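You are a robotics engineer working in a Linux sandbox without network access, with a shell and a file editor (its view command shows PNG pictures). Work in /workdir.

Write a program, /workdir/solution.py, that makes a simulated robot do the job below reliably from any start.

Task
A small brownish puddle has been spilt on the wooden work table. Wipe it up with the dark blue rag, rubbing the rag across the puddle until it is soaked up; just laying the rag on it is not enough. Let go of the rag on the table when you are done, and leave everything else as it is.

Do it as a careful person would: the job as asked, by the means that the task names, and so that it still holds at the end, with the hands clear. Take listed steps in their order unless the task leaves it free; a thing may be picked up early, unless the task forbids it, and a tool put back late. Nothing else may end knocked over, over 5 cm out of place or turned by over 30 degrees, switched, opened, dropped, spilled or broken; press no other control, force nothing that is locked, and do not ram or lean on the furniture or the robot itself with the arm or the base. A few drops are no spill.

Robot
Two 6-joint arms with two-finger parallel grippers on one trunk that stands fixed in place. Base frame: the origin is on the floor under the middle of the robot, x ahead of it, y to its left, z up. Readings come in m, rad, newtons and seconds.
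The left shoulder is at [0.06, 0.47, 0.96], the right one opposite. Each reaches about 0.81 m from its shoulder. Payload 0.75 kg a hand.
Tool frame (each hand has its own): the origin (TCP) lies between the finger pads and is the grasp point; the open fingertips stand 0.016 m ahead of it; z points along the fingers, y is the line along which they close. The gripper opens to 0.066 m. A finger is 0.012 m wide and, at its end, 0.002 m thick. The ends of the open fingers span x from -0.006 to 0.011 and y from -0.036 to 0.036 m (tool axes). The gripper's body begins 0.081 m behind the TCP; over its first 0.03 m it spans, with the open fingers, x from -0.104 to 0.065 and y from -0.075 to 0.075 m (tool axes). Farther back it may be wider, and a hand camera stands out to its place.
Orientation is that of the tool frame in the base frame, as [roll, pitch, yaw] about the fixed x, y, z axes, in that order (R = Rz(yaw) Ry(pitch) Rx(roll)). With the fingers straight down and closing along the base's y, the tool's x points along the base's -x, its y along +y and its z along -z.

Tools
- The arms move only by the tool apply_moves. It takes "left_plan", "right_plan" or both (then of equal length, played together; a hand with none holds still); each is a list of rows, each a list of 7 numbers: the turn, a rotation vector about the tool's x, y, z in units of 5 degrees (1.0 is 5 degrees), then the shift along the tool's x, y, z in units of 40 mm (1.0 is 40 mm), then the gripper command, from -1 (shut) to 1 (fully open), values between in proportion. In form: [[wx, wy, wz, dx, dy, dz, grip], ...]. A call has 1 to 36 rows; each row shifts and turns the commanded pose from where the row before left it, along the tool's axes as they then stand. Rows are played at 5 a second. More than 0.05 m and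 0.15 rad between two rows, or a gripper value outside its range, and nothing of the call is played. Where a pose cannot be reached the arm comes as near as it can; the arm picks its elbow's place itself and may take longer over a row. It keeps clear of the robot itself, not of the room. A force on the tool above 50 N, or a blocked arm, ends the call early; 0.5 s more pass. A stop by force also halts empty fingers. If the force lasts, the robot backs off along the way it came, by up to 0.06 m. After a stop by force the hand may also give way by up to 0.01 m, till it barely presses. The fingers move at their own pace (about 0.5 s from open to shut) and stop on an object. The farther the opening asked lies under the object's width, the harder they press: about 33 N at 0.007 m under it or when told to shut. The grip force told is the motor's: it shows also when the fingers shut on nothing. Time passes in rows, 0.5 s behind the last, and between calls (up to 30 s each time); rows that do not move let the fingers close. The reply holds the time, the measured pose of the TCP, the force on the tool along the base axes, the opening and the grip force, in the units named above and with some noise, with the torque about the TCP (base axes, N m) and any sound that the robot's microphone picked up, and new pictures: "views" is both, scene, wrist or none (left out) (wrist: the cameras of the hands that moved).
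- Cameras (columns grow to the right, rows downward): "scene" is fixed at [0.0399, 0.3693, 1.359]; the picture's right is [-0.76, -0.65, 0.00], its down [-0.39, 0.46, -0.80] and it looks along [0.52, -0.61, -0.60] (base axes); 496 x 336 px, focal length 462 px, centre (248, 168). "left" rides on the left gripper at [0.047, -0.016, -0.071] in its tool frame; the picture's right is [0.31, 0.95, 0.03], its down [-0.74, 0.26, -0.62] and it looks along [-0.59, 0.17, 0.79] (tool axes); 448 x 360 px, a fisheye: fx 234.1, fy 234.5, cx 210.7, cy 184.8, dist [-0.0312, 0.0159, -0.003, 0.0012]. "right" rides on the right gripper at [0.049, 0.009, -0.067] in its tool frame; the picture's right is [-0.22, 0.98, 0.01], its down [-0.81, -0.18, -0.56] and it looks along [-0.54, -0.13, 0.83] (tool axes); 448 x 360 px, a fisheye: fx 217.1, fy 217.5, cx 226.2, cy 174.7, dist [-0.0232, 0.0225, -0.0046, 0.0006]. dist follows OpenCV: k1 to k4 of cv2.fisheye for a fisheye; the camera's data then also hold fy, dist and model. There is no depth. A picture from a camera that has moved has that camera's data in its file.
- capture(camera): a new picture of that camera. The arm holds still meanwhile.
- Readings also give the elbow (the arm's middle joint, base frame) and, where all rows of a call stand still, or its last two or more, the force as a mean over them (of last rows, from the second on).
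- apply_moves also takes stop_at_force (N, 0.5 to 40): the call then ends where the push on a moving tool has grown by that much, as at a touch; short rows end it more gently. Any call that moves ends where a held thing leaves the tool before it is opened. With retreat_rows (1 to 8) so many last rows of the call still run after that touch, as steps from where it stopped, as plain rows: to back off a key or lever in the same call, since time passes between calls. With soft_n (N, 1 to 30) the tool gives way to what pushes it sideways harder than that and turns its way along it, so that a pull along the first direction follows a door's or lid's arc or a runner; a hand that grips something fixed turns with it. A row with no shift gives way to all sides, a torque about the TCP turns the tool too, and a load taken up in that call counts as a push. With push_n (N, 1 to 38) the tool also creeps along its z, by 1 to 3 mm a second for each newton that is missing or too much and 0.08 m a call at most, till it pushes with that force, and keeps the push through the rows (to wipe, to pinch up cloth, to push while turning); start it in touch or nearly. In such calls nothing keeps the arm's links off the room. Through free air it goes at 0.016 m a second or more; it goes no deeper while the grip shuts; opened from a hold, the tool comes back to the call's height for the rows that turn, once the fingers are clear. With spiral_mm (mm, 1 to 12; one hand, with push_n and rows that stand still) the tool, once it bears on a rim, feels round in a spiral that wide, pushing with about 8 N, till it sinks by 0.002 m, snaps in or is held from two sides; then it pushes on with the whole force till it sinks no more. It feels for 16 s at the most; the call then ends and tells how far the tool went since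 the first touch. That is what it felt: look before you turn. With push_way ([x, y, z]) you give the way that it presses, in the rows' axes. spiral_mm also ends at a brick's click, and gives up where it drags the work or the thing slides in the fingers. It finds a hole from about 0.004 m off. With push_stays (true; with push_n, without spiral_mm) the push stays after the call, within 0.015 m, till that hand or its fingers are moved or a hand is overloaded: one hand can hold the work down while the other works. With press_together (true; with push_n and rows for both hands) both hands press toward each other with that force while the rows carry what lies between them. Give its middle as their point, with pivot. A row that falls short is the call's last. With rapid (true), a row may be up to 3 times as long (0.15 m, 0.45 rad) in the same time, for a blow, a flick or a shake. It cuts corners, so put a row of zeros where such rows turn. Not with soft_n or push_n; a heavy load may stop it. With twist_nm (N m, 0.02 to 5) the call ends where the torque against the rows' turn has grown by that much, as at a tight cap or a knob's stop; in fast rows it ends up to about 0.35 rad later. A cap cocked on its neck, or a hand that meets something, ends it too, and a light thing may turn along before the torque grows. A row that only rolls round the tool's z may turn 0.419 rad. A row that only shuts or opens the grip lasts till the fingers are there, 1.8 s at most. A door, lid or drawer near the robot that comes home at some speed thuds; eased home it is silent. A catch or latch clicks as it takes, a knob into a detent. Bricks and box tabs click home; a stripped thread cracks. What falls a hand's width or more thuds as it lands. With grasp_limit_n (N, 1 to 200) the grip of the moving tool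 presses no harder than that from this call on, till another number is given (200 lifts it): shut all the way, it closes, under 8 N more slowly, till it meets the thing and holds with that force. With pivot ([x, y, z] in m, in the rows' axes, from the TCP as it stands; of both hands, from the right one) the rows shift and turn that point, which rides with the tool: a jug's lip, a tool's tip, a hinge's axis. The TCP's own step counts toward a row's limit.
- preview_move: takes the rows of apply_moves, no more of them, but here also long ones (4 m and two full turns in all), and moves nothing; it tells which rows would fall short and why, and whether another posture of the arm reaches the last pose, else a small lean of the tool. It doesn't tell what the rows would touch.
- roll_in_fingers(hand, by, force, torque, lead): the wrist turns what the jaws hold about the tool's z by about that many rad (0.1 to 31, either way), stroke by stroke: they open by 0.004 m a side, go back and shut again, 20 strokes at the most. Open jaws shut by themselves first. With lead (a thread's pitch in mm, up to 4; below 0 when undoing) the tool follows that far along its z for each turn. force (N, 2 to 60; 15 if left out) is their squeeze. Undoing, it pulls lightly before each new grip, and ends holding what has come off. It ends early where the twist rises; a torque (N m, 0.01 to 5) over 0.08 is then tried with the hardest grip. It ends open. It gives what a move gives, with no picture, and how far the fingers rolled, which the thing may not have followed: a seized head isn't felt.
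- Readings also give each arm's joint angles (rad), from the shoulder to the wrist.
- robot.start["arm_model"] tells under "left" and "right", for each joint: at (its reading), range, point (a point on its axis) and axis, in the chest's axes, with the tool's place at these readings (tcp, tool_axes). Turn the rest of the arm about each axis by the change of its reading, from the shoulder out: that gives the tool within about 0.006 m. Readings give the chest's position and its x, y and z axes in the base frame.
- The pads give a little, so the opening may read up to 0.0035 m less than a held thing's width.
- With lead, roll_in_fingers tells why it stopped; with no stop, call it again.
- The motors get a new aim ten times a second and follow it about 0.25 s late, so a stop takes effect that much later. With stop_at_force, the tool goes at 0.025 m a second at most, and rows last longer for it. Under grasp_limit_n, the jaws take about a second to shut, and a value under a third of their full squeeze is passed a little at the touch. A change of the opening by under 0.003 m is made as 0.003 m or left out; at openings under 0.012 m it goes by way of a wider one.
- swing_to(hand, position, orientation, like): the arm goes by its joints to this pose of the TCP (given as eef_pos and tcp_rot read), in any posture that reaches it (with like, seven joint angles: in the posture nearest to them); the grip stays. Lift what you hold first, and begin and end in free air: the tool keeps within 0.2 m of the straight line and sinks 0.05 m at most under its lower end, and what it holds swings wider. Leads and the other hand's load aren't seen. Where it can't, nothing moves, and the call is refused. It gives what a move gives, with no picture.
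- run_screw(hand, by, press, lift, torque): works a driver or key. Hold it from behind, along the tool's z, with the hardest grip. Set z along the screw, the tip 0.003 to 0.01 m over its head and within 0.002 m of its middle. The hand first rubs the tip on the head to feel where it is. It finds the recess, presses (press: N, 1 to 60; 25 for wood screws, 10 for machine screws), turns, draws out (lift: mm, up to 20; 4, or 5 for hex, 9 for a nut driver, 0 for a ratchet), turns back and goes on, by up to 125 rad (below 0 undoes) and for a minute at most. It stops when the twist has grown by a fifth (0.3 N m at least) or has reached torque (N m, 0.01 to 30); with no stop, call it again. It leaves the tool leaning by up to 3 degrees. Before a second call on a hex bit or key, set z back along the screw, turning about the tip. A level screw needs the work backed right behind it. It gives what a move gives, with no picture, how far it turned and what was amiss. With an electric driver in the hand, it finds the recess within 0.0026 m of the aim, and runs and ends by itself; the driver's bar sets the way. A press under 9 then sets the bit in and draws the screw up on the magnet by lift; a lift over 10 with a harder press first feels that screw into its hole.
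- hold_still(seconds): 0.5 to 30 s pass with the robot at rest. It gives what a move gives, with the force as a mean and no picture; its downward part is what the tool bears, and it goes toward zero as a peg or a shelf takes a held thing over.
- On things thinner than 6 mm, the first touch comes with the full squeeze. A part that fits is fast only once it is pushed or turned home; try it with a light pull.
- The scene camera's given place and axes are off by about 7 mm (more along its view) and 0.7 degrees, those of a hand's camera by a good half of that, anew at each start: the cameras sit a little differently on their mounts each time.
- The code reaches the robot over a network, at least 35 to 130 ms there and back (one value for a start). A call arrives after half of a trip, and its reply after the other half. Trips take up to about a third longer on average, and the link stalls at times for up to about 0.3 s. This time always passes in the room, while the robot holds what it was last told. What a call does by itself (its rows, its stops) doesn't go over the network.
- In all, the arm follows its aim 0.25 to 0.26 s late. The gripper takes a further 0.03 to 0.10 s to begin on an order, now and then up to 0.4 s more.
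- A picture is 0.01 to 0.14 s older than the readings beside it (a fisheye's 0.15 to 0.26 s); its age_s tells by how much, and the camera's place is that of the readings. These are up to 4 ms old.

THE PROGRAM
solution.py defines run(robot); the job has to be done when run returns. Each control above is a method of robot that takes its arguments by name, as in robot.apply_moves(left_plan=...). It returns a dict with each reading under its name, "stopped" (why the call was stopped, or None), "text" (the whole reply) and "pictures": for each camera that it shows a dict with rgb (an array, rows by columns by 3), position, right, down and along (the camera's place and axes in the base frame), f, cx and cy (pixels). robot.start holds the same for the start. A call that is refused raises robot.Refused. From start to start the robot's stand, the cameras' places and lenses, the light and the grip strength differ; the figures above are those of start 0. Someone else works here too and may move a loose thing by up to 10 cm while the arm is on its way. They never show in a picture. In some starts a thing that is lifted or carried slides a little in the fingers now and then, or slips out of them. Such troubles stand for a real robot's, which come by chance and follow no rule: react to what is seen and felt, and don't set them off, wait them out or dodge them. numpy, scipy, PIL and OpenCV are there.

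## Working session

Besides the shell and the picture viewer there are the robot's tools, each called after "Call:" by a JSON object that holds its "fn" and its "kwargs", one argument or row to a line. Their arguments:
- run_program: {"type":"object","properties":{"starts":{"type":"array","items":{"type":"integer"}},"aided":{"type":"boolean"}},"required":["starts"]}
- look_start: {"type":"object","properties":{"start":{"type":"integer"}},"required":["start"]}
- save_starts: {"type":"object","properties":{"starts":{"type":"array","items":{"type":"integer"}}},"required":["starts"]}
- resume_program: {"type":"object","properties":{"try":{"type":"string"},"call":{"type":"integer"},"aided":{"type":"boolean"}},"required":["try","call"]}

Start 0 reads:
clock: 0.0
left_eef_pos: [0.3759, 0.1839, 0.9877]
left_tcp_rot: [3.133, -0.009, 3.141]
left_wrist_force: [0.3, 0.3, 0.4]
left_moment: [-0.01, 0.02, -0.01]
left_gripper_width: 0.0661
left_grip_force: 0.1
left_joint angles: [0.737, 0.253, 0.0, 1.478, 0.0, 1.424, 0.735]
left_elbow: [0.1581, 0.381, 1.2348]
right_eef_pos: [0.3684, -0.1989, 0.994]
right_tcp_rot: [-3.133, -0.009, -3.14]
right_wrist_force: [-0.4, -0.5, -0.3]
right_moment: [0.06, 0.02, 0.01]
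right_gripper_width: 0.0661
right_grip_force: 0.1
right_joint angles: [0.721, 0.197, 0.0, 1.538, 0.0, 1.421, 0.719]
right_elbow: [0.1481, -0.3932, 1.2431]
chest position: [-0.0002, 0.0003, 0.9602]
chest axes: [[1.0, 0.0003, 0.0], [-0.0003, 1.0, 0.0], [0.0, 0.0, 1.0]]
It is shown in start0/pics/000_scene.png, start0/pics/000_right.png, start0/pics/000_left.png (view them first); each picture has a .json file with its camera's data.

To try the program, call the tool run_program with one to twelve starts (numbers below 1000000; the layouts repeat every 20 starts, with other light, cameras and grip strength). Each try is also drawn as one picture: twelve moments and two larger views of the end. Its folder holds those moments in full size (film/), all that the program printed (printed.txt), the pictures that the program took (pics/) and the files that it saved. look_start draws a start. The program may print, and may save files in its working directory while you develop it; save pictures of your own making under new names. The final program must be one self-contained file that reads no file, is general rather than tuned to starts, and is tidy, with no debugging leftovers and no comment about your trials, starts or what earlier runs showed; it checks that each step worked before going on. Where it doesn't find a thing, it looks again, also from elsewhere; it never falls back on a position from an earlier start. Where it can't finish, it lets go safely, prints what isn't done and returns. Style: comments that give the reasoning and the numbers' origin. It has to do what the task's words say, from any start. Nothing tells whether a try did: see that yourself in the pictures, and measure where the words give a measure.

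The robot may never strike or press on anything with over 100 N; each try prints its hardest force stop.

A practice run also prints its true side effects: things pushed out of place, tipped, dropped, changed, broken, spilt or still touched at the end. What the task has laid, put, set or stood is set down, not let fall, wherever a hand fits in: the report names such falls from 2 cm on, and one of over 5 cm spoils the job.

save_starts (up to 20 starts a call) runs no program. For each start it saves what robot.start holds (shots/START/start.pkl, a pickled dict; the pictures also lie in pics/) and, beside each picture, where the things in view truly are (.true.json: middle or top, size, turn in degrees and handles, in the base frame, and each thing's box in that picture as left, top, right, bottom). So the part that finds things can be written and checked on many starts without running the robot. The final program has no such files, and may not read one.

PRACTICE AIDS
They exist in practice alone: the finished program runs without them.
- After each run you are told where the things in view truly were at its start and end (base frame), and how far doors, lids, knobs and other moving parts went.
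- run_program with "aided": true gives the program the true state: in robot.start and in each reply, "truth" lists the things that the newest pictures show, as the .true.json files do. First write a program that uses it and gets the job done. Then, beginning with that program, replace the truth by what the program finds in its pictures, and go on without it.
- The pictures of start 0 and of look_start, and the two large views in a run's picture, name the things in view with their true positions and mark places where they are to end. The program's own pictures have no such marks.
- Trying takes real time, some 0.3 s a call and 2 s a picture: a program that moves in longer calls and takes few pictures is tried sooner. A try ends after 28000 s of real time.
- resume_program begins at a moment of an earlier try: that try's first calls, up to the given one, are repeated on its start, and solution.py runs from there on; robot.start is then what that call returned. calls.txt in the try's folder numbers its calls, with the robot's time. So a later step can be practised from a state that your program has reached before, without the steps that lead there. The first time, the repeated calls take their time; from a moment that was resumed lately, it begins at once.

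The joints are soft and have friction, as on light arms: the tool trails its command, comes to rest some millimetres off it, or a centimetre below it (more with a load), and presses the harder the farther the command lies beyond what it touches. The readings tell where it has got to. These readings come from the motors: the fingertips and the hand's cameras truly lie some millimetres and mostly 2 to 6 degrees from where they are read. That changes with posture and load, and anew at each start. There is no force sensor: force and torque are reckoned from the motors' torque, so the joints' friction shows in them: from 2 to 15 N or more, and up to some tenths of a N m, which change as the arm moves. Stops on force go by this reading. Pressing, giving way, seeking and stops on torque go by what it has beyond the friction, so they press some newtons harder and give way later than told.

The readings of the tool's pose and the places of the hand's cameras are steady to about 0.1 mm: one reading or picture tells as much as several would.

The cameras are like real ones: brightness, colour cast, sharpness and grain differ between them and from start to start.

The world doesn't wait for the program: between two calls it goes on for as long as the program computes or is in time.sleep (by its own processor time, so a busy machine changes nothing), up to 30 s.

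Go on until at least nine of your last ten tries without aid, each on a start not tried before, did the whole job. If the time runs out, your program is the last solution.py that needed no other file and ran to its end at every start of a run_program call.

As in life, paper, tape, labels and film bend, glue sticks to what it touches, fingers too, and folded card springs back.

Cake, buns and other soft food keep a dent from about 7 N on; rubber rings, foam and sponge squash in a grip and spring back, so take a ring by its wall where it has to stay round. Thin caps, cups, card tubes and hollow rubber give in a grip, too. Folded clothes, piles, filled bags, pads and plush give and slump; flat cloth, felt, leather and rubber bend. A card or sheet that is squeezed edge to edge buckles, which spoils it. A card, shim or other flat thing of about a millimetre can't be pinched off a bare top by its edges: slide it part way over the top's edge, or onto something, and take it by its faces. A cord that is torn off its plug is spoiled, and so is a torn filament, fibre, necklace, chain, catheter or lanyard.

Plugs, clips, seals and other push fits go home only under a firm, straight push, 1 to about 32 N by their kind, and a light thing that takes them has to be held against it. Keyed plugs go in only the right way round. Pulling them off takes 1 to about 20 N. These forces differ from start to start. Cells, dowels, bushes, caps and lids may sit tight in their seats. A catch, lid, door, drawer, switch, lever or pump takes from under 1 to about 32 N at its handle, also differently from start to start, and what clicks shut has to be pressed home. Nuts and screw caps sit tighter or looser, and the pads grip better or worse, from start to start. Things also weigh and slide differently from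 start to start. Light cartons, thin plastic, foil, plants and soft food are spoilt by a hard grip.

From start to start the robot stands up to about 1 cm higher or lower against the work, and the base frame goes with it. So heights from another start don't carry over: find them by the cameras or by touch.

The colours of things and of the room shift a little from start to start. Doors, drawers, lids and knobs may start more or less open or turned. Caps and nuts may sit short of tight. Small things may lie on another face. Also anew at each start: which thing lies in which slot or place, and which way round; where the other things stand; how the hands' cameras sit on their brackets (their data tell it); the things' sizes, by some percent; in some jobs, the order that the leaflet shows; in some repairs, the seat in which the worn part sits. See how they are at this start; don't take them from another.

```bash
cd /workdir; ls -laR . | head -50; cat start0/pics/*.json
```

```text
.:
total 16
drwxr-xr-x  4 agent agent 4096 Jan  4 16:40 .
drwxr-xr-x 22 root  root  4096 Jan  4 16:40 ..
drwxr-xr-x  2 agent agent 4096 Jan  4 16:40 pics
drwxr-xr-x  3 agent agent 4096 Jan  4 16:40 start0

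./pics:
total 8
drwxr-xr-x 2 agent agent 4096 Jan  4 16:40 .
drwxr-xr-x 4 agent agent 4096 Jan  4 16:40 ..

./start0:
total 12
drwxr-xr-x 3 agent agent 4096 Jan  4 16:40 .
drwxr-xr-x 4 agent agent 4096 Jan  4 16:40 ..
drwxr-xr-x 2 agent agent 4096 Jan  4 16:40 pics

./start0/pics:
total 692
drwxr-xr-x 2 agent agent   4096 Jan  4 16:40 .
drwxr-xr-x 3 agent agent   4096 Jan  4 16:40 ..
-rw-r--r-- 1 agent agent    272 Jan  1  1970 000_left.json
-rw-r--r-- 1 agent agent 228385 Jan  1  1970 000_left.png
-rw-r--r-- 1 agent agent    277 Jan  1  1970 000_right.json
-rw-r--r-- 1 agent agent 201769 Jan  1  1970 000_right.png
-rw-r--r-- 1 agent agent    197 Jan  1  1970 000_scene.json
-rw-r--r-- 1 agent agent 251311 Jan  1  1970 000_scene.png
{"position": [0.3287, 0.167, 1.0595], "right": [-0.3136, 0.9494, -0.016], "down": [0.748, 0.2574, 0.6118], "along": [0.5849, 0.1798, -0.7909], "f": 234.1, "cx": 210.7, "cy": 184.8, "fy": 234.5, "dist": [-0.0312, 0.0159, -0.003, 0.0012], "model": "fisheye", "age_s": 0.164}{"position": [0.3198, -0.1903, 1.0605], "right": [0.2204, 0.9752, -0.0208], "down": [0.8152, -0.1723, 0.553], "along": [0.5357, -0.1389, -0.8329], "f": 217.1, "cx": 226.2, "cy": 174.7, "fy": 217.5, "dist": [-0.0232, 0.0225, -0.0046, 0.0006], "model": "fisheye", "age_s": 0.165}{"position": [0.0399, 0.3693, 1.359], "right": [-0.7622, -0.6473, 0.0], "down": [-0.3886, 0.4576, -0.7998], "along": [0.5177, -0.6096, -0.6003], "f": 461.6, "cx": 248.0, "cy": 168.0, "age_s": 0.12}
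```

View /workdir/start0/pics/000_scene.png

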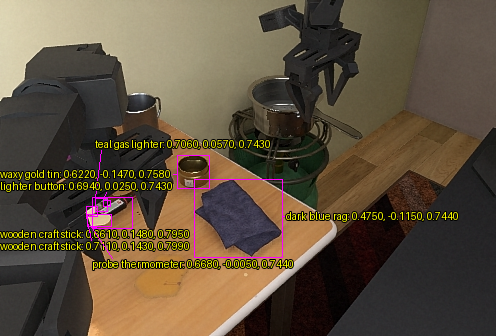

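View /workdir/start0/pics/000_right.png

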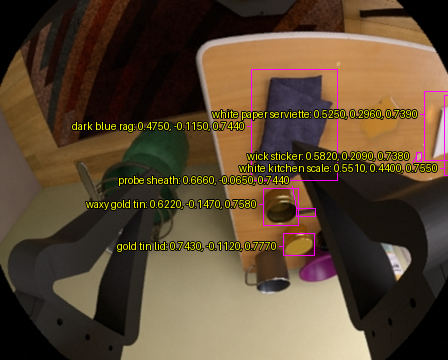

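View /workdir/start0/pics/000_left.png

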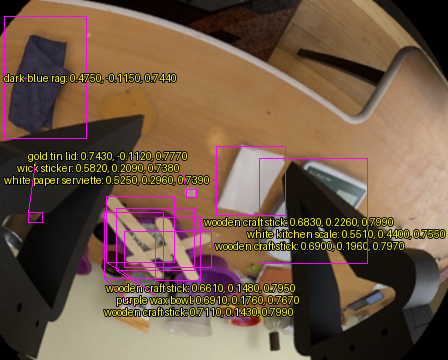

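Call:
{"fn": "save_starts", "kwargs": {
  "starts": [0,1,2,3,4,5,6,7,8,9,10,11,12,13,14,15,16,17,18,19]
}}

```text
shots/0: start.pkl, pics/000_scene.true.json, pics/000_right.true.json, pics/000_left.true.json
shots/1: start.pkl, pics/000_scene.true.json, pics/000_right.true.json, pics/000_left.true.json
shots/2: start.pkl, pics/000_scene.true.json, pics/000_right.true.json, pics/000_left.true.json
shots/3: start.pkl, pics/000_scene.true.json, pics/000_right.true.json, pics/000_left.true.json
shots/4: start.pkl, pics/000_scene.true.json, pics/000_right.true.json, pics/000_left.true.json
shots/5: start.pkl, pics/000_scene.true.json, pics/000_right.true.json, pics/000_left.true.json
shots/6: start.pkl, pics/000_scene.true.json, pics/000_right.true.json, pics/000_left.true.json
shots/7: start.pkl, pics/000_scene.true.json, pics/000_right.true.json, pics/000_left.true.json
shots/8: start.pkl, pics/000_scene.true.json, pics/000_right.true.json, pics/000_left.true.json
shots/9: start.pkl, pics/000_scene.true.json, pics/000_right.true.json, pics/000_left.true.json
shots/10: start.pkl, pics/000_scene.true.json, pics/000_right.true.json, pics/000_left.true.json
shots/11: start.pkl, pics/000_scene.true.json, pics/000_right.true.json, pics/000_left.true.json
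shots/12: start.pkl, pics/000_scene.true.json, pics/000_right.true.json, pics/000_left.true.json
shots/13: start.pkl, pics/000_scene.true.json, pics/000_right.true.json, pics/000_left.true.json
shots/14: start.pkl, pics/000_scene.true.json, pics/000_right.true.json, pics/000_left.true.json
shots/15: start.pkl, pics/000_scene.true.json, pics/000_right.true.json, pics/000_left.true.json
shots/16: start.pkl, pics/000_scene.true.json, pics/000_right.true.json, pics/000_left.true.json
shots/17: start.pkl, pics/000_scene.true.json, pics/000_right.true.json, pics/000_left.true.json
shots/18: start.pkl, pics/000_scene.true.json, pics/000_right.true.json, pics/000_left.true.json
shots/19: start.pkl, pics/000_scene.true.json, pics/000_right.true.json, pics/000_left.true.json
```

```bash
cd /workdir; ls -R shots/0; cat shots/0/pics/000_scene.true.json; python3 -c "
import pickle
d=pickle.load(open('shots/0/start.pkl','rb'))
for k,v in d.items():
    if k=='pictures':
        for c,p in v.items(): print(c,{a:(b if a!='rgb' else b.shape) for a,b in p.items()})
    else: print(k,repr(v))
"; nproc; python3 -V; pip list 2>/dev/null
```

```text
shots/0:
pics
start.pkl

shots/0/pics:
000_left.json
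000_left.png
000_left.true.json
000_right.json
000_right.png
000_right.true.json
000_scene.json
000_scene.png
000_scene.true.json
{"time_s": 0.0, "things": [{"name": "dark blue rag", "centre": [0.475, -0.115, 0.744], "corners": [[0.571, -0.118, 0.74], [0.385, -0.056, 0.74], [0.381, -0.134, 0.746], [0.545, -0.188, 0.745]], "top_z": 0.757, "own_corners": [[0.385, -0.056, 0.74], [0.432, -0.039, 0.741], [0.571, -0.118, 0.74], [0.546, -0.072, 0.74]], "lies_open": 0.55, "box": [194, 179, 282, 257]}, {"name": "white paper serviette", "centre": [0.525, 0.296, 0.739], "corners": [[0.59, 0.262, 0.744], [0.588, 0.336, 0.739], [0.456, 0.326, 0.738], [0.465, 0.252, 0.739]], "top_z": 0.745, "own_corners": [[0.456, 0.326, 0.738], [0.463, 0.333, 0.738], [0.588, 0.336, 0.739], [0.579, 0.342, 0.738]], "lies_open": 0.53}, {"name": "wick sticker", "centre": [0.582, 0.209, 0.738], "size": [0.016, 0.017, 0.001], "yaw": -156.0, "tilt": 0, "foot_top_z": [0.737, 0.738]}, {"name": "wooden craft stick", "centre": [0.661, 0.148, 0.795], "size": [0.2, 0.026, 0.002], "yaw": -136.0, "tilt": 5, "foot_top_z": [0.786, 0.805], "box": [87, 214, 111, 226]}, {"name": "waxy gold tin", "centre": [0.622, -0.147, 0.758], "size": [0.065, 0.065, 0.041], "yaw": -70.0, "tilt": 0, "foot_top_z": [0.737, 0.778], "box": [177, 155, 209, 188]}, {"name": "wooden craft stick", "centre": [0.683, 0.226, 0.799], "size": [0.2, 0.026, 0.002], "yaw": -146.0, "tilt": 1, "foot_top_z": [0.795, 0.802]}, {"name": "wooden craft stick", "centre": [0.69, 0.196, 0.797], "size": [0.2, 0.026, 0.002], "yaw": 140.0, "tilt": 0, "foot_top_z": [0.796, 0.798]}, {"name": "purple wax bowl", "centre": [0.691, 0.176, 0.767], "size": [0.151, 0.149, 0.059], "yaw": -24.0, "tilt": 0, "foot_top_z": [0.737, 0.796]}, {"name": "wooden craft stick", "centre":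 [0.711, 0.143, 0.799], "size": [0.2, 0.026, 0.002], "yaw": -140.0, "tilt": 1, "foot_top_z": [0.795, 0.802], "box": [86, 206, 97, 216]}, {"name": "white kitchen scale", "centre": [0.551, 0.44, 0.755], "size": [0.162, 0.233, 0.035], "yaw": -88.0, "tilt": 0, "foot_top_z": [0.737, 0.772]}, {"name": "probe thermometer", "centre": [0.668, -0.005, 0.744], "size": [0.014, 0.022, 0.213], "yaw": 85.0, "tilt": 90, "foot_top_z": [0.737, 0.751], "box": [92, 197, 132, 228]}, {"name": "probe sheath", "centre": [0.666, -0.065, 0.744], "size": [0.009, 0.011, 0.102], "yaw": 89.0, "tilt": 90, "foot_top_z": [0.74, 0.749]}, {"name": "teal gas lighter", "centre": [0.706, 0.057, 0.743], "size": [0.078, 0.022, 0.011], "yaw": -100.0, "tilt": 0, "foot_top_z": [0.737, 0.748], "box": [95, 198, 107, 211]}, {"name": "lighter button", "centre": [0.694, 0.025, 0.743], "handles": [[0.693, 0.02, 0.743]], "moves": "slides", "axis": [0.17, 0.99, 0.0], "now": -0.0, "shut_open": [0.0, 0.004], "box": [103, 200, 110, 206]}, {"name": "gold tin lid", "centre": [0.743, -0.112, 0.777], "size": [0.068, 0.067, 0.013], "yaw": -81.0, "tilt": 0, "foot_top_z": [0.77, 0.783]}]}stopped None
text 'clock: 0.0\nleft_eef_pos: [0.3759, 0.1839, 0.9877]\nleft_tcp_rot: [3.133, -0.009, 3.141]\nleft_wrist_force: [0.3, 0.3, 0.4]\nleft_moment: [-0.01, 0.02, -0.01]\nleft_gripper_width: 0.0661\nleft_grip_force: 0.1\nleft_joint angles: [0.737, 0.253, 0.0, 1.478, 0.0, 1.424, 0.735]\nleft_elbow: [0.1581, 0.381, 1.2348]\nright_eef_pos: [0.3684, -0.1989, 0.994]\nright_tcp_rot: [-3.133, -0.009, -3.14]\nright_wrist_force: [-0.4, -0.5, -0.3]\nright_moment: [0.06, 0.02, 0.01]\nright_gripper_width: 0.0661\nright_grip_force: 0.1\nright_joint angles: [0.721, 0.197, 0.0, 1.538, 0.0, 1.421, 0.719]\nright_elbow: [0.1481, -0.3932, 1.2431]\nchest position: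 [-0.0002, 0.0003, 0.9602]\nchest axes: [[1.0, 0.0003, 0.0], [-0.0003, 1.0, 0.0], [0.0, 0.0, 1.0]]'
clock 0.0
left_eef_pos [0.3759, 0.1839, 0.9877]
left_tcp_rot [3.133, -0.009, 3.141]
left_wrist_force [0.3, 0.3, 0.4]
left_moment [-0.01, 0.02, -0.01]
left_gripper_width 0.0661
left_grip_force 0.1
left_joint angles [0.737, 0.253, 0.0, 1.478, 0.0, 1.424, 0.735]
left_elbow [0.1581, 0.381, 1.2348]
right_eef_pos [0.3684, -0.1989, 0.994]
right_tcp_rot [-3.133, -0.009, -3.14]
right_wrist_force [-0.4, -0.5, -0.3]
right_moment [0.06, 0.02, 0.01]
right_gripper_width 0.0661
right_grip_force 0.1
right_joint angles [0.721, 0.197, 0.0, 1.538, 0.0, 1.421, 0.719]
right_elbow [0.1481, -0.3932, 1.2431]
chest position [-0.0002, 0.0003, 0.9602]
chest axes [[1.0, 0.0003, 0.0], [-0.0003, 1.0, 0.0], [0.0, 0.0, 1.0]]
scene {'position': array([0.0399, 0.3693, 1.359 ]), 'right': array([-0.7622, -0.6473,  0.    ]), 'down': array([-0.3886,  0.4576, -0.7998]), 'along': array([ 0.5177, -0.6096, -0.6003]), 'f': 461.6, 'cx': 248.0, 'cy': 168.0, 'age_s': 0.12, 'rgb': (336, 496, 3)}
right {'position': array([ 0.3198, -0.1903,  1.0605]), 'right': array([ 0.2204,  0.9752, -0.0208]), 'down': array([ 0.8152, -0.1723,  0.553 ]), 'along': array([ 0.5357, -0.1389, -0.8329]), 'f': 217.1, 'cx': 226.2, 'cy': 174.7, 'fy': 217.5, 'dist': array([-0.0232,  0.0225, -0.0046,  0.0006]), 'model': 'fisheye', 'age_s': 0.165, 'rgb': (360, 448, 3)}
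left {'position': array([0.3287, 0.167 , 1.0595]), 'right': array([-0.3136,  0.9494, -0.016 ]), 'down': array([0.748 , 0.2574, 0.6118]), 'along': array([ 0.5849,  0.1798, -0.7909]), 'f': 234.1, 'cx': 210.7, 'cy': 184.8, 'fy': 234.5, 'dist': array([-0.0312,  0.0159, -0.003 ,  0.0012]), 'model': 'fisheye', 'age_s': 0.164, 'rgb': (360, 448, 3)}
arm_model {'left': {'at': [0.73635, 0.25342, 0.0, 1.47829, -0.00017, 1.42349, 0.73513], 'range': [[-3.05433, 3.05433], [-1.81514, 1.22173], [0.0, 0.0], [0.03491, 3.10669], [-3.05433, 3.05433], [-1.8326, 2.19911], [-3.05433, 3.05433]], 'point': [[0.06, 0.47, -0.0481], [0.06, 0.47, 0.0], [0.06, 0.47, 0.0], [0.1584, 0.3808, 0.2755], [0.3047, 0.2482, 0.2435], [0.3778, 0.1819, 0.2274], [0.3768, 0.1829, 0.1227]], 'axis': [[0.0, 0.0, -1.0], [0.6716, 0.7409, 0.0], [0.0, 0.0, 0.0], [0.6716, 0.7409, 0.0], [-0.7314, 0.6629, 0.1602], [0.6716, 0.7409, 0.0003], [0.0099, -0.0093, 0.9999]], 'slides': [False, False, False, False, False, False, False], 'tcp': [0.3759, 0.1838, 0.0277], 'tool_axes': [[-1.0, 0.0003, 0.0091], [0.0004, 1.0, 0.0093], [-0.0091, 0.0093, -0.9999]]}, 'right': {'at': [0.72152, 0.19687, 0.0, 1.53781, 0.0, 1.42017, 0.71977], 'range': [[-3.05433, 3.05433], [-1.81514, 1.22173], [0.0, 0.0], [0.03491, 3.10669], [-3.05433, 3.05433], [-1.8326, 2.19911], [-3.05433, 3.05433]], 'point': [[0.06, -0.47, -0.048], [0.06, -0.47, 0.0], [0.06, -0.47, 0.0], [0.1479, -0.3927, 0.2825], [0.2961, -0.2623, 0.2499], [0.3702, -0.1972, 0.2336], [0.3691, -0.1981, 0.1288]], 'axis': [[0.0, 0.0, 1.0], [-0.6605, 0.7508, 0.0], [0.0, 0.0, 0.0], [-0.6605, 0.7508, 0.0], [0.7408, 0.6516, -0.1633], [-0.6605, 0.7508, 0.0], [-0.0101, -0.0088, -0.9999]], 'slides': [False, False, False, False, False, False, False], 'tcp': [0.3682, -0.1989, 0.0338], 'tool_axes': [[-1.0,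 -0.0009, 0.0093], [-0.001, 1.0, -0.0088], [-0.0093, -0.0088, -0.9999]]}}
2
Python 3.13.15
```

```bash
cd /workdir; mkdir -p w; cat > w/mont.py <<'E'
import pickle,numpy as np,cv2
for cam in ['scene','right','left']:
  for h in range(2):
    ims=[]
    for s in range(h*10,h*10+10):
        d=pickle.load(open(f'shots/{s}/start.pkl','rb'))
        im=d['pictures'][cam]['rgb'][:,:,::-1].copy()
        cv2.putText(im,str(s),(5,20),0,0.7,(0,255,0),2)
        ims.append(im)
    ims+= [ims[0]*0]*2
    cv2.imwrite(f'w/m_{cam}{h}.png',np.vstack([np.hstack(ims[i*4:i*4+4]) for i in range(3)]))
E
python3 w/mont.py
```

```text
(no output)
```

View /workdir/w/m_scene0.png

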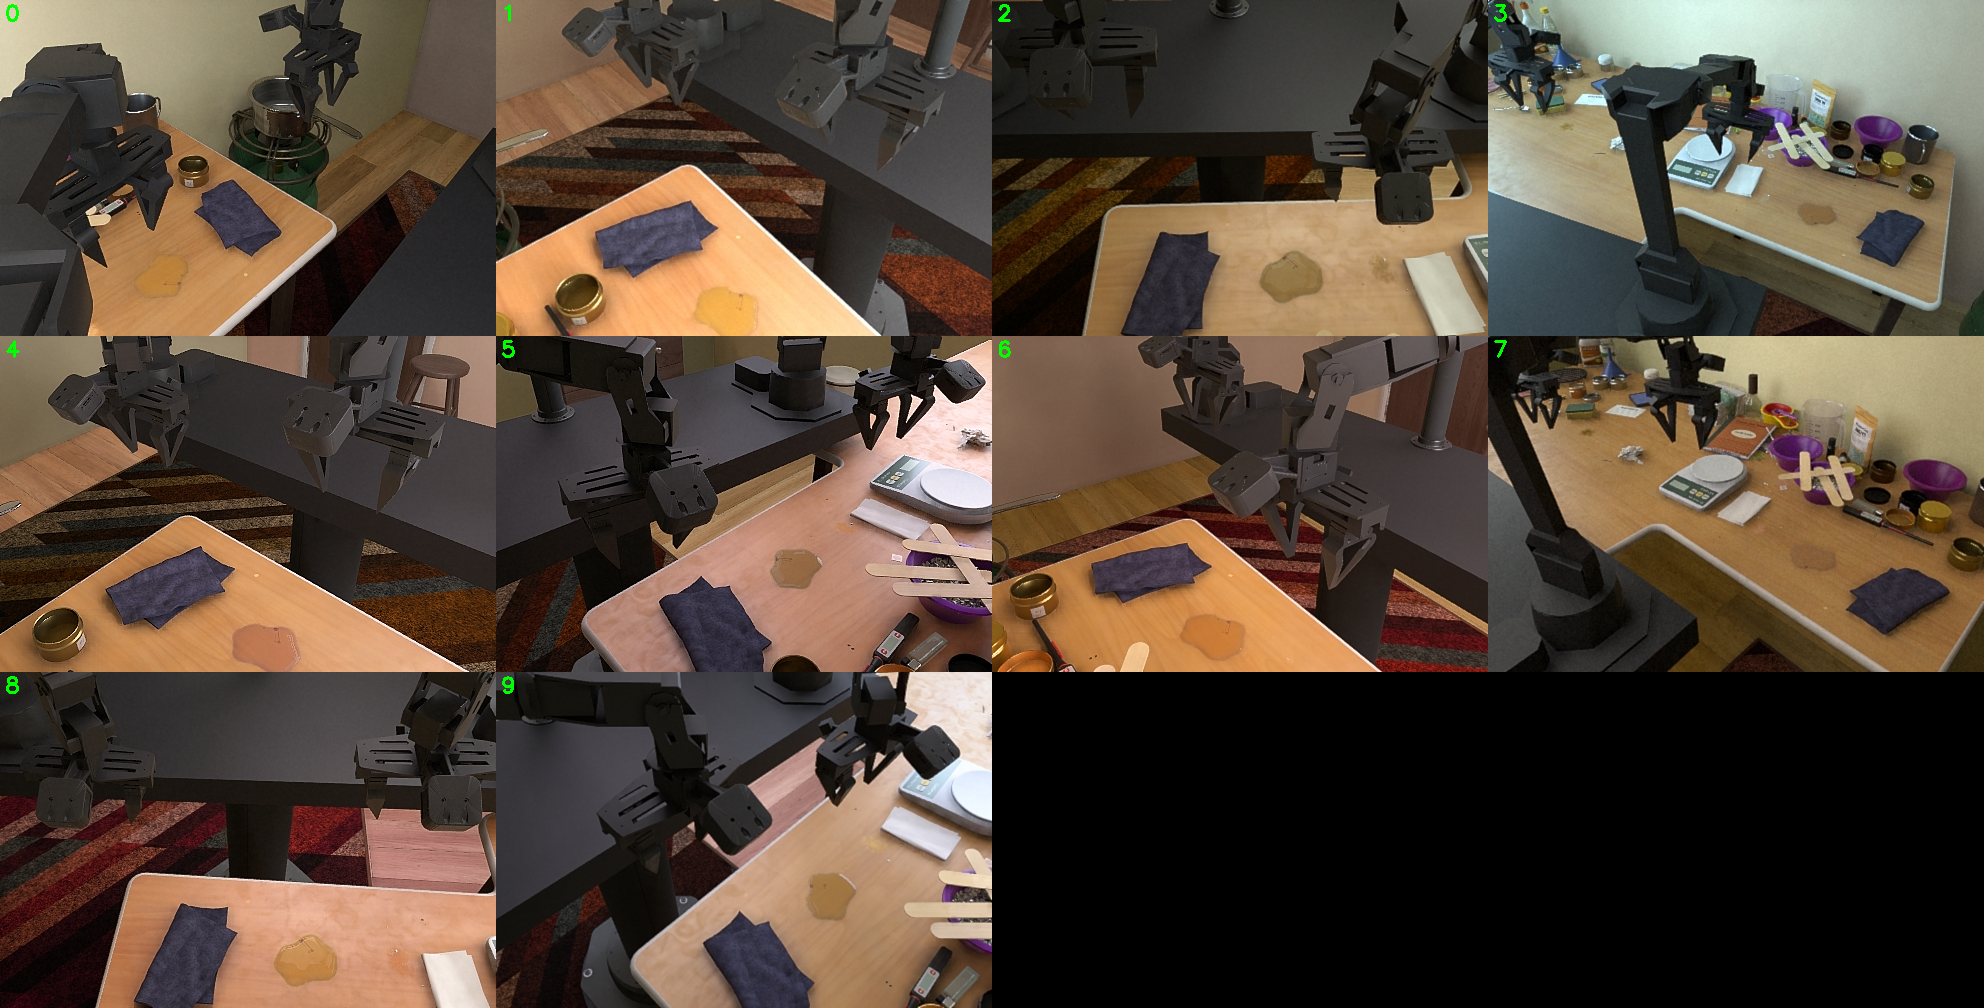

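View /workdir/w/m_scene1.png

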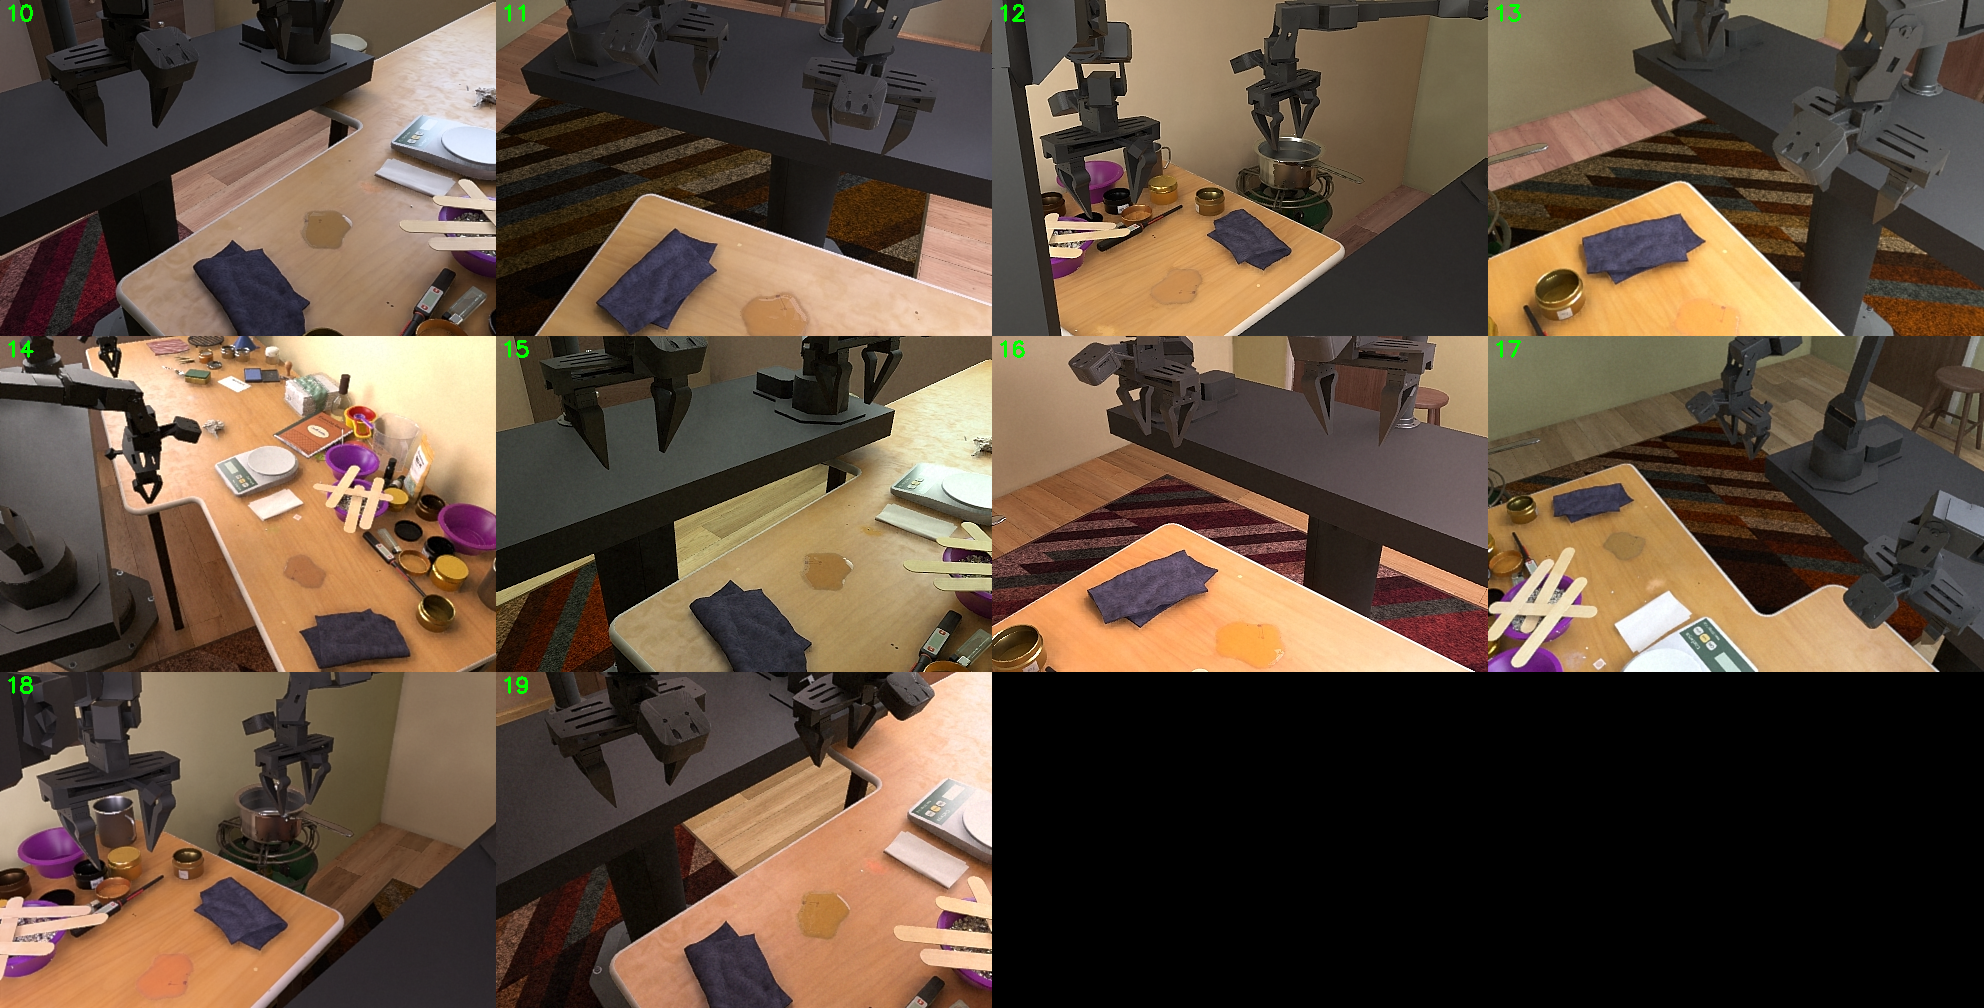

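View /workdir/w/m_right0.png

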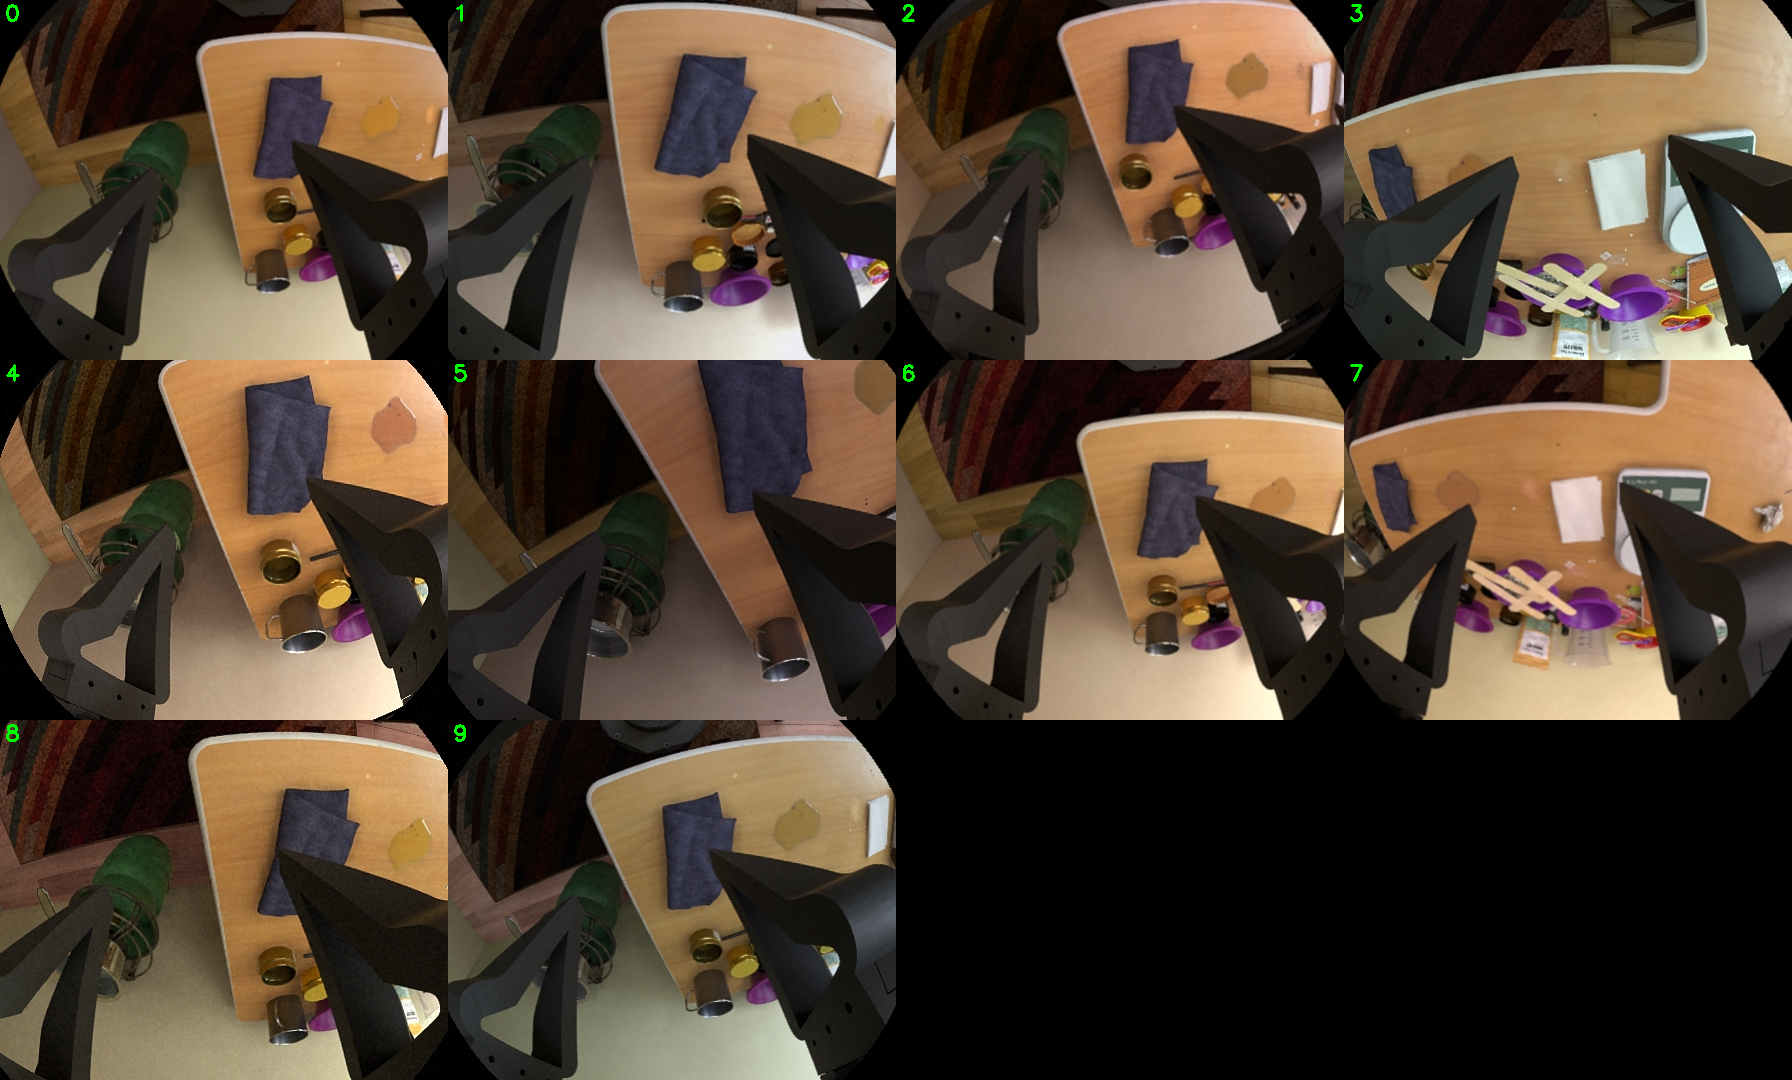

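View /workdir/w/m_right1.png

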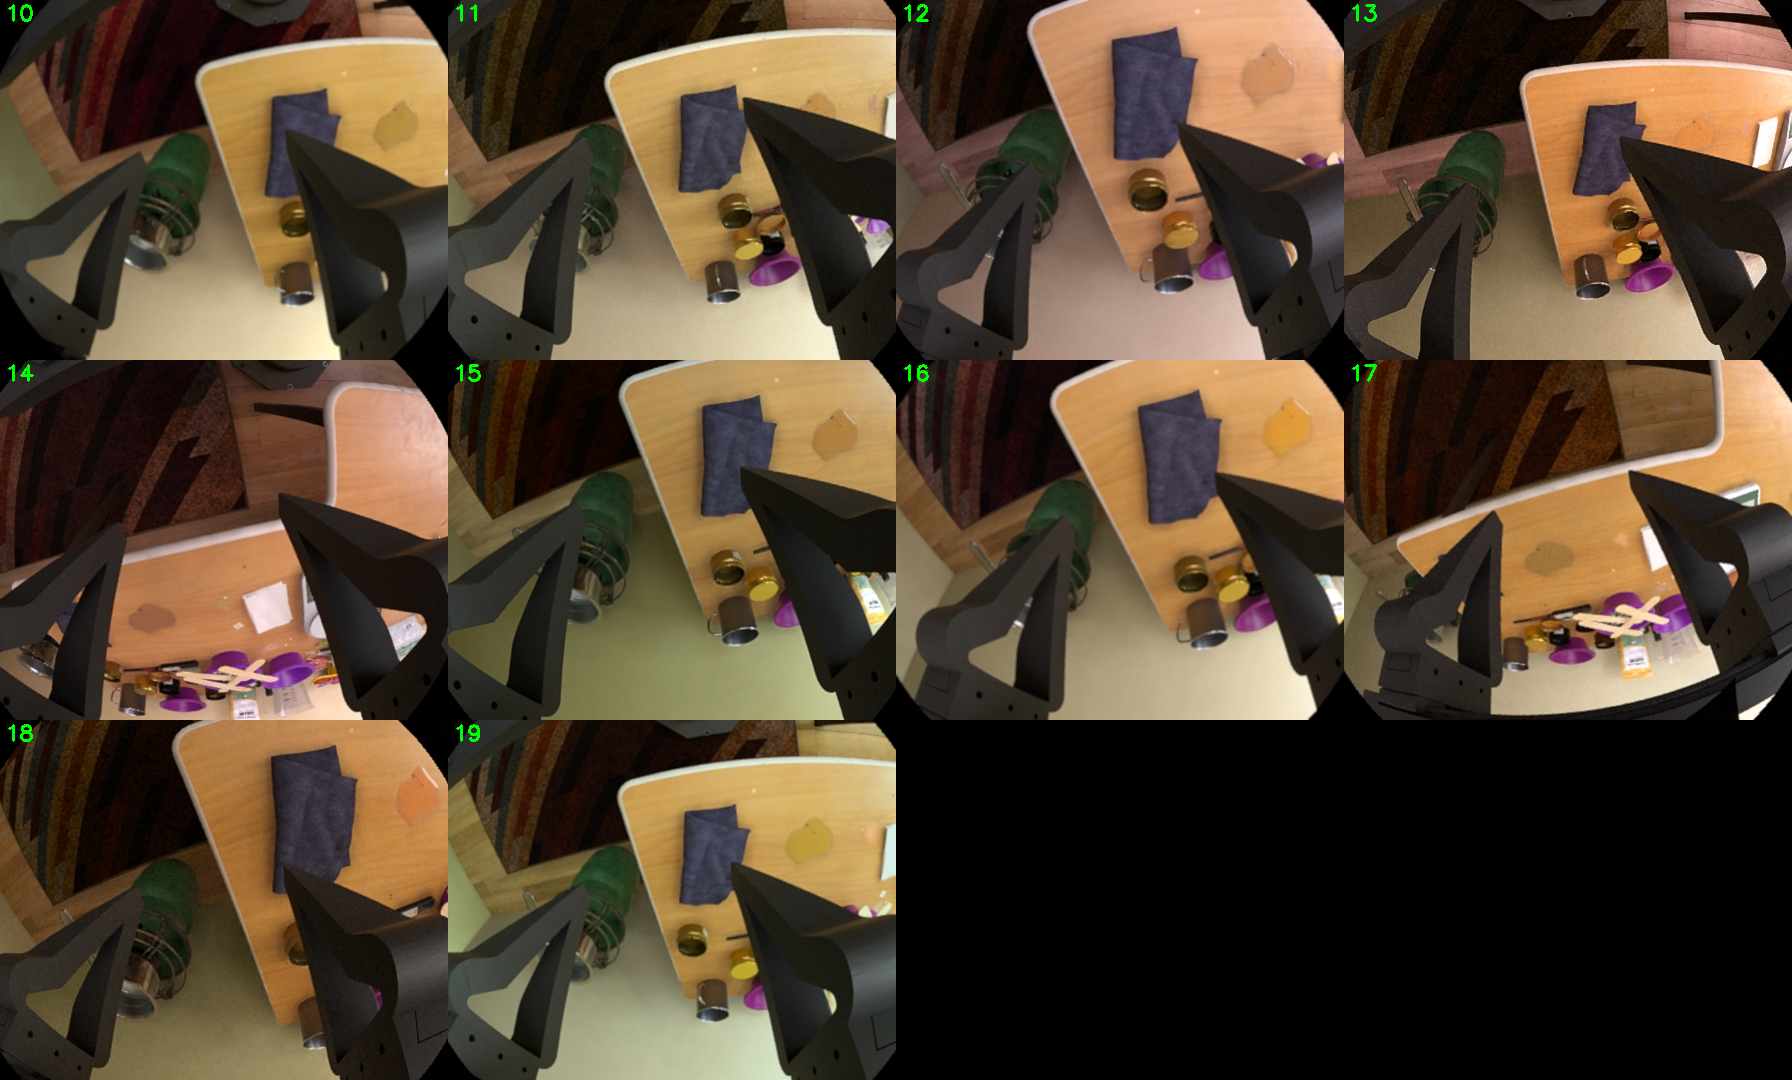

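```bash
cd /workdir; cat > w/t.py <<'E'
import pickle,numpy as np,json
for s in range(20):
    d=pickle.load(open(f'shots/{s}/start.pkl','rb'))
    T={}
    for c in ['scene','left','right']:
        for t in json.load(open(f'shots/{s}/pics/000_{c}.true.json'))['things']: T[t['name']]=t
    r=T.get('dark blue rag',{})
    print(s,'rag',r.get('centre'),r.get('top_z'),'tin',T.get('waxy gold tin',{}).get('centre'),T.get('waxy gold tin',{}).get('foot_top_z'),'L',d['left_eef_pos'],'R',d['right_eef_pos'],'cam',d['pictures']['scene']['position'],d['pictures']['scene']['f'], d['chest position'])
    if s==3: print(list(T))
E
python3 w/t.py
```

```text
0 rag [0.475, -0.115, 0.744] 0.757 tin [0.622, -0.147, 0.758] [0.737, 0.778] L [0.3759, 0.1839, 0.9877] R [0.3684, -0.1989, 0.994] cam [0.0399 0.3693 1.359 ] 461.6 [-0.0002, 0.0003, 0.9602]
1 rag [0.46, -0.132, 0.748] 0.761 tin [0.612, -0.107, 0.762] [0.741, 0.782] L [0.3303, 0.1292, 1.0219] R [0.3821, -0.1696, 0.9908] cam [0.6983 0.3233 1.3589] 461.6 [-0.0001, -0.0001, 0.9601]
2 rag [0.414, -0.09, 0.744] 0.757 tin [0.555, -0.153, 0.758] [0.737, 0.778] L [0.3816, 0.1699, 0.9341] R [0.3205, -0.1514, 1.0284] cam [7.2590e-01 8.0000e-04 1.3993e+00] 461.6 [-0.0, -0.0001, 0.9599]
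3 rag [0.482, -0.828, 0.756] 0.768 tin None None L [0.2902, -0.0029, 1.0491] R [0.3895, -0.4532, 0.9674] cam [-0.2455 -0.7069  1.4718] 381.3 [0.0, -0.0, 0.9602]
['dark blue rag', 'scale unit key', 'scale tare key', 'white paper serviette', 'white kitchen scale', 'wooden craft stick', 'wick sticker', 'purple wax bowl', 'crumpled tissue', 'probe thermometer', 'teal gas lighter']
4 rag [0.44, -0.061, 0.747] 0.759 tin [0.607, -0.111, 0.76] [0.74, 0.781] L [0.3744, 0.1872, 0.9996] R [0.4033, -0.1074, 0.9608] cam [0.7688 0.3384 1.29  ] 461.6 [0.0002, -0.0, 0.9599]
5 rag [0.418, -0.029, 0.75] 0.763 tin [0.556, -0.008, 0.764] [0.743, 0.784] L [0.4112, 0.3132, 0.9439] R [0.4044, -0.1019, 0.9396] cam [ 0.7615 -0.2636  1.2667] 461.6 [0.0001, 0.0, 0.96]
6 rag [0.495, -0.057, 0.75] 0.762 tin [0.674, -0.086, 0.763] [0.743, 0.784] L [0.4467, 0.2665, 0.9404] R [0.3401, -0.097, 0.9831] cam [0.7471 0.551  1.2367] 461.6 [0.0001, 0.0, 0.9599]
7 rag [0.501, -0.809, 0.754] 0.767 tin None None L [0.2881, -0.0295, 0.9731] R [0.3714, -0.3984, 1.0101] cam [-0.1278 -0.9539  1.3734] 434.6 [0.0001, 0.0, 0.96]
8 rag [0.475, -0.101, 0.74] 0.753 tin [0.668, -0.145, 0.753] [0.733, 0.774] L [0.3765, 0.1822, 0.9936] R [0.3638, -0.2051, 0.9545] cam [0.7586 0.0089 1.4146] 461.6 [-0.0002, -0.0, 0.96]
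9 rag [0.447, -0.042, 0.738] 0.751 tin None None L [0.4002, 0.1892, 0.9316] R [0.3446, -0.0792, 0.9768] cam [ 0.6374 -0.2546  1.3902] 461.6 [0.0002, 0.0001, 0.9601]
10 rag [0.46, -0.069, 0.752] 0.764 tin [0.601, -0.082, 0.765] [0.745, 0.786] L [0.3238, 0.1437, 1.0226] R [0.328, -0.1328, 0.989] cam [ 0.7635 -0.3502  1.2508] 461.6 [0.0001, 0.0, 0.96]
11 rag [0.487, -0.121, 0.75] 0.763 tin [0.637, -0.101, 0.764] [0.743, 0.784] L [0.3337, 0.1192, 0.9851] R [0.3233, -0.1449, 1.0057] cam [0.806  0.1295 1.3824] 461.6 [0.0001, 0.0001, 0.9601]
12 rag [0.414, -0.05, 0.753] 0.765 tin [0.559, -0.077, 0.766] [0.746, 0.787] L [0.3728, 0.2426, 0.9713] R [0.3453, -0.0757, 0.9834] cam [-0.1366  0.491   1.2696] 461.6 [0.0002, -0.0001, 0.9601]
13 rag [0.491, -0.082, 0.74] 0.752 tin [0.638, -0.064, 0.753] [0.733, 0.774] L [0.3896, 0.222, 0.9849] R [0.3216, -0.1487, 1.0339] cam [0.7431 0.4222 1.3079] 461.6 [0.0001, -0.0001, 0.96]
14 rag [0.601, -0.745, 0.755] 0.768 tin None None L [0.2901, -0.0016, 1.0486] R [0.2925, -0.4076, 0.9589] cam [ 0.275  -1.0372  1.4593] 392.5 [-0.0, -0.0002, 0.9599]
15 rag [0.426, -0.039, 0.74] 0.753 tin [0.633, -0.062, 0.754] [0.733, 0.774] L [0.3731, 0.1885, 1.0016] R [0.3299, -0.1287, 0.9985] cam [ 0.7567 -0.3203  1.2055] 461.6 [0.0, -0.0, 0.9601]
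16 rag [0.474, -0.087, 0.746] 0.758 tin [0.682, -0.112, 0.759] [0.738, 0.779] L [0.3233, 0.1461, 1.0269] R [0.397, -0.1301, 0.9723] cam [0.7932 0.3742 1.2315] 461.6 [0.0, -0.0001, 0.9599]
17 rag [0.597, -0.764, 0.753] 0.766 tin None None L [0.3533, -0.0165, 0.9553] R [0.3239, -0.4845, 0.9779] cam [0.7604 0.1945 1.4824] 461.6 [0.0001, -0.0, 0.96]
18 rag [0.425, -0.041, 0.749] 0.761 tin [0.598, -0.064, 0.762] [0.742, 0.783] L [0.3721, 0.1906, 1.008] R [0.392, -0.144, 0.9488] cam [-0.0687  0.4229  1.2912] 461.6 [-0.0, 0.0001, 0.96]
19 rag [0.472, -0.084, 0.74] 0.752 tin [0.643, -0.144, 0.753] [0.733, 0.774] L [0.3767, 0.1815, 0.9759] R [0.3377, -0.1058, 1.0331] cam [ 0.7227 -0.2758  1.3607] 461.6 [-0.0001, -0.0001, 0.9601]
```

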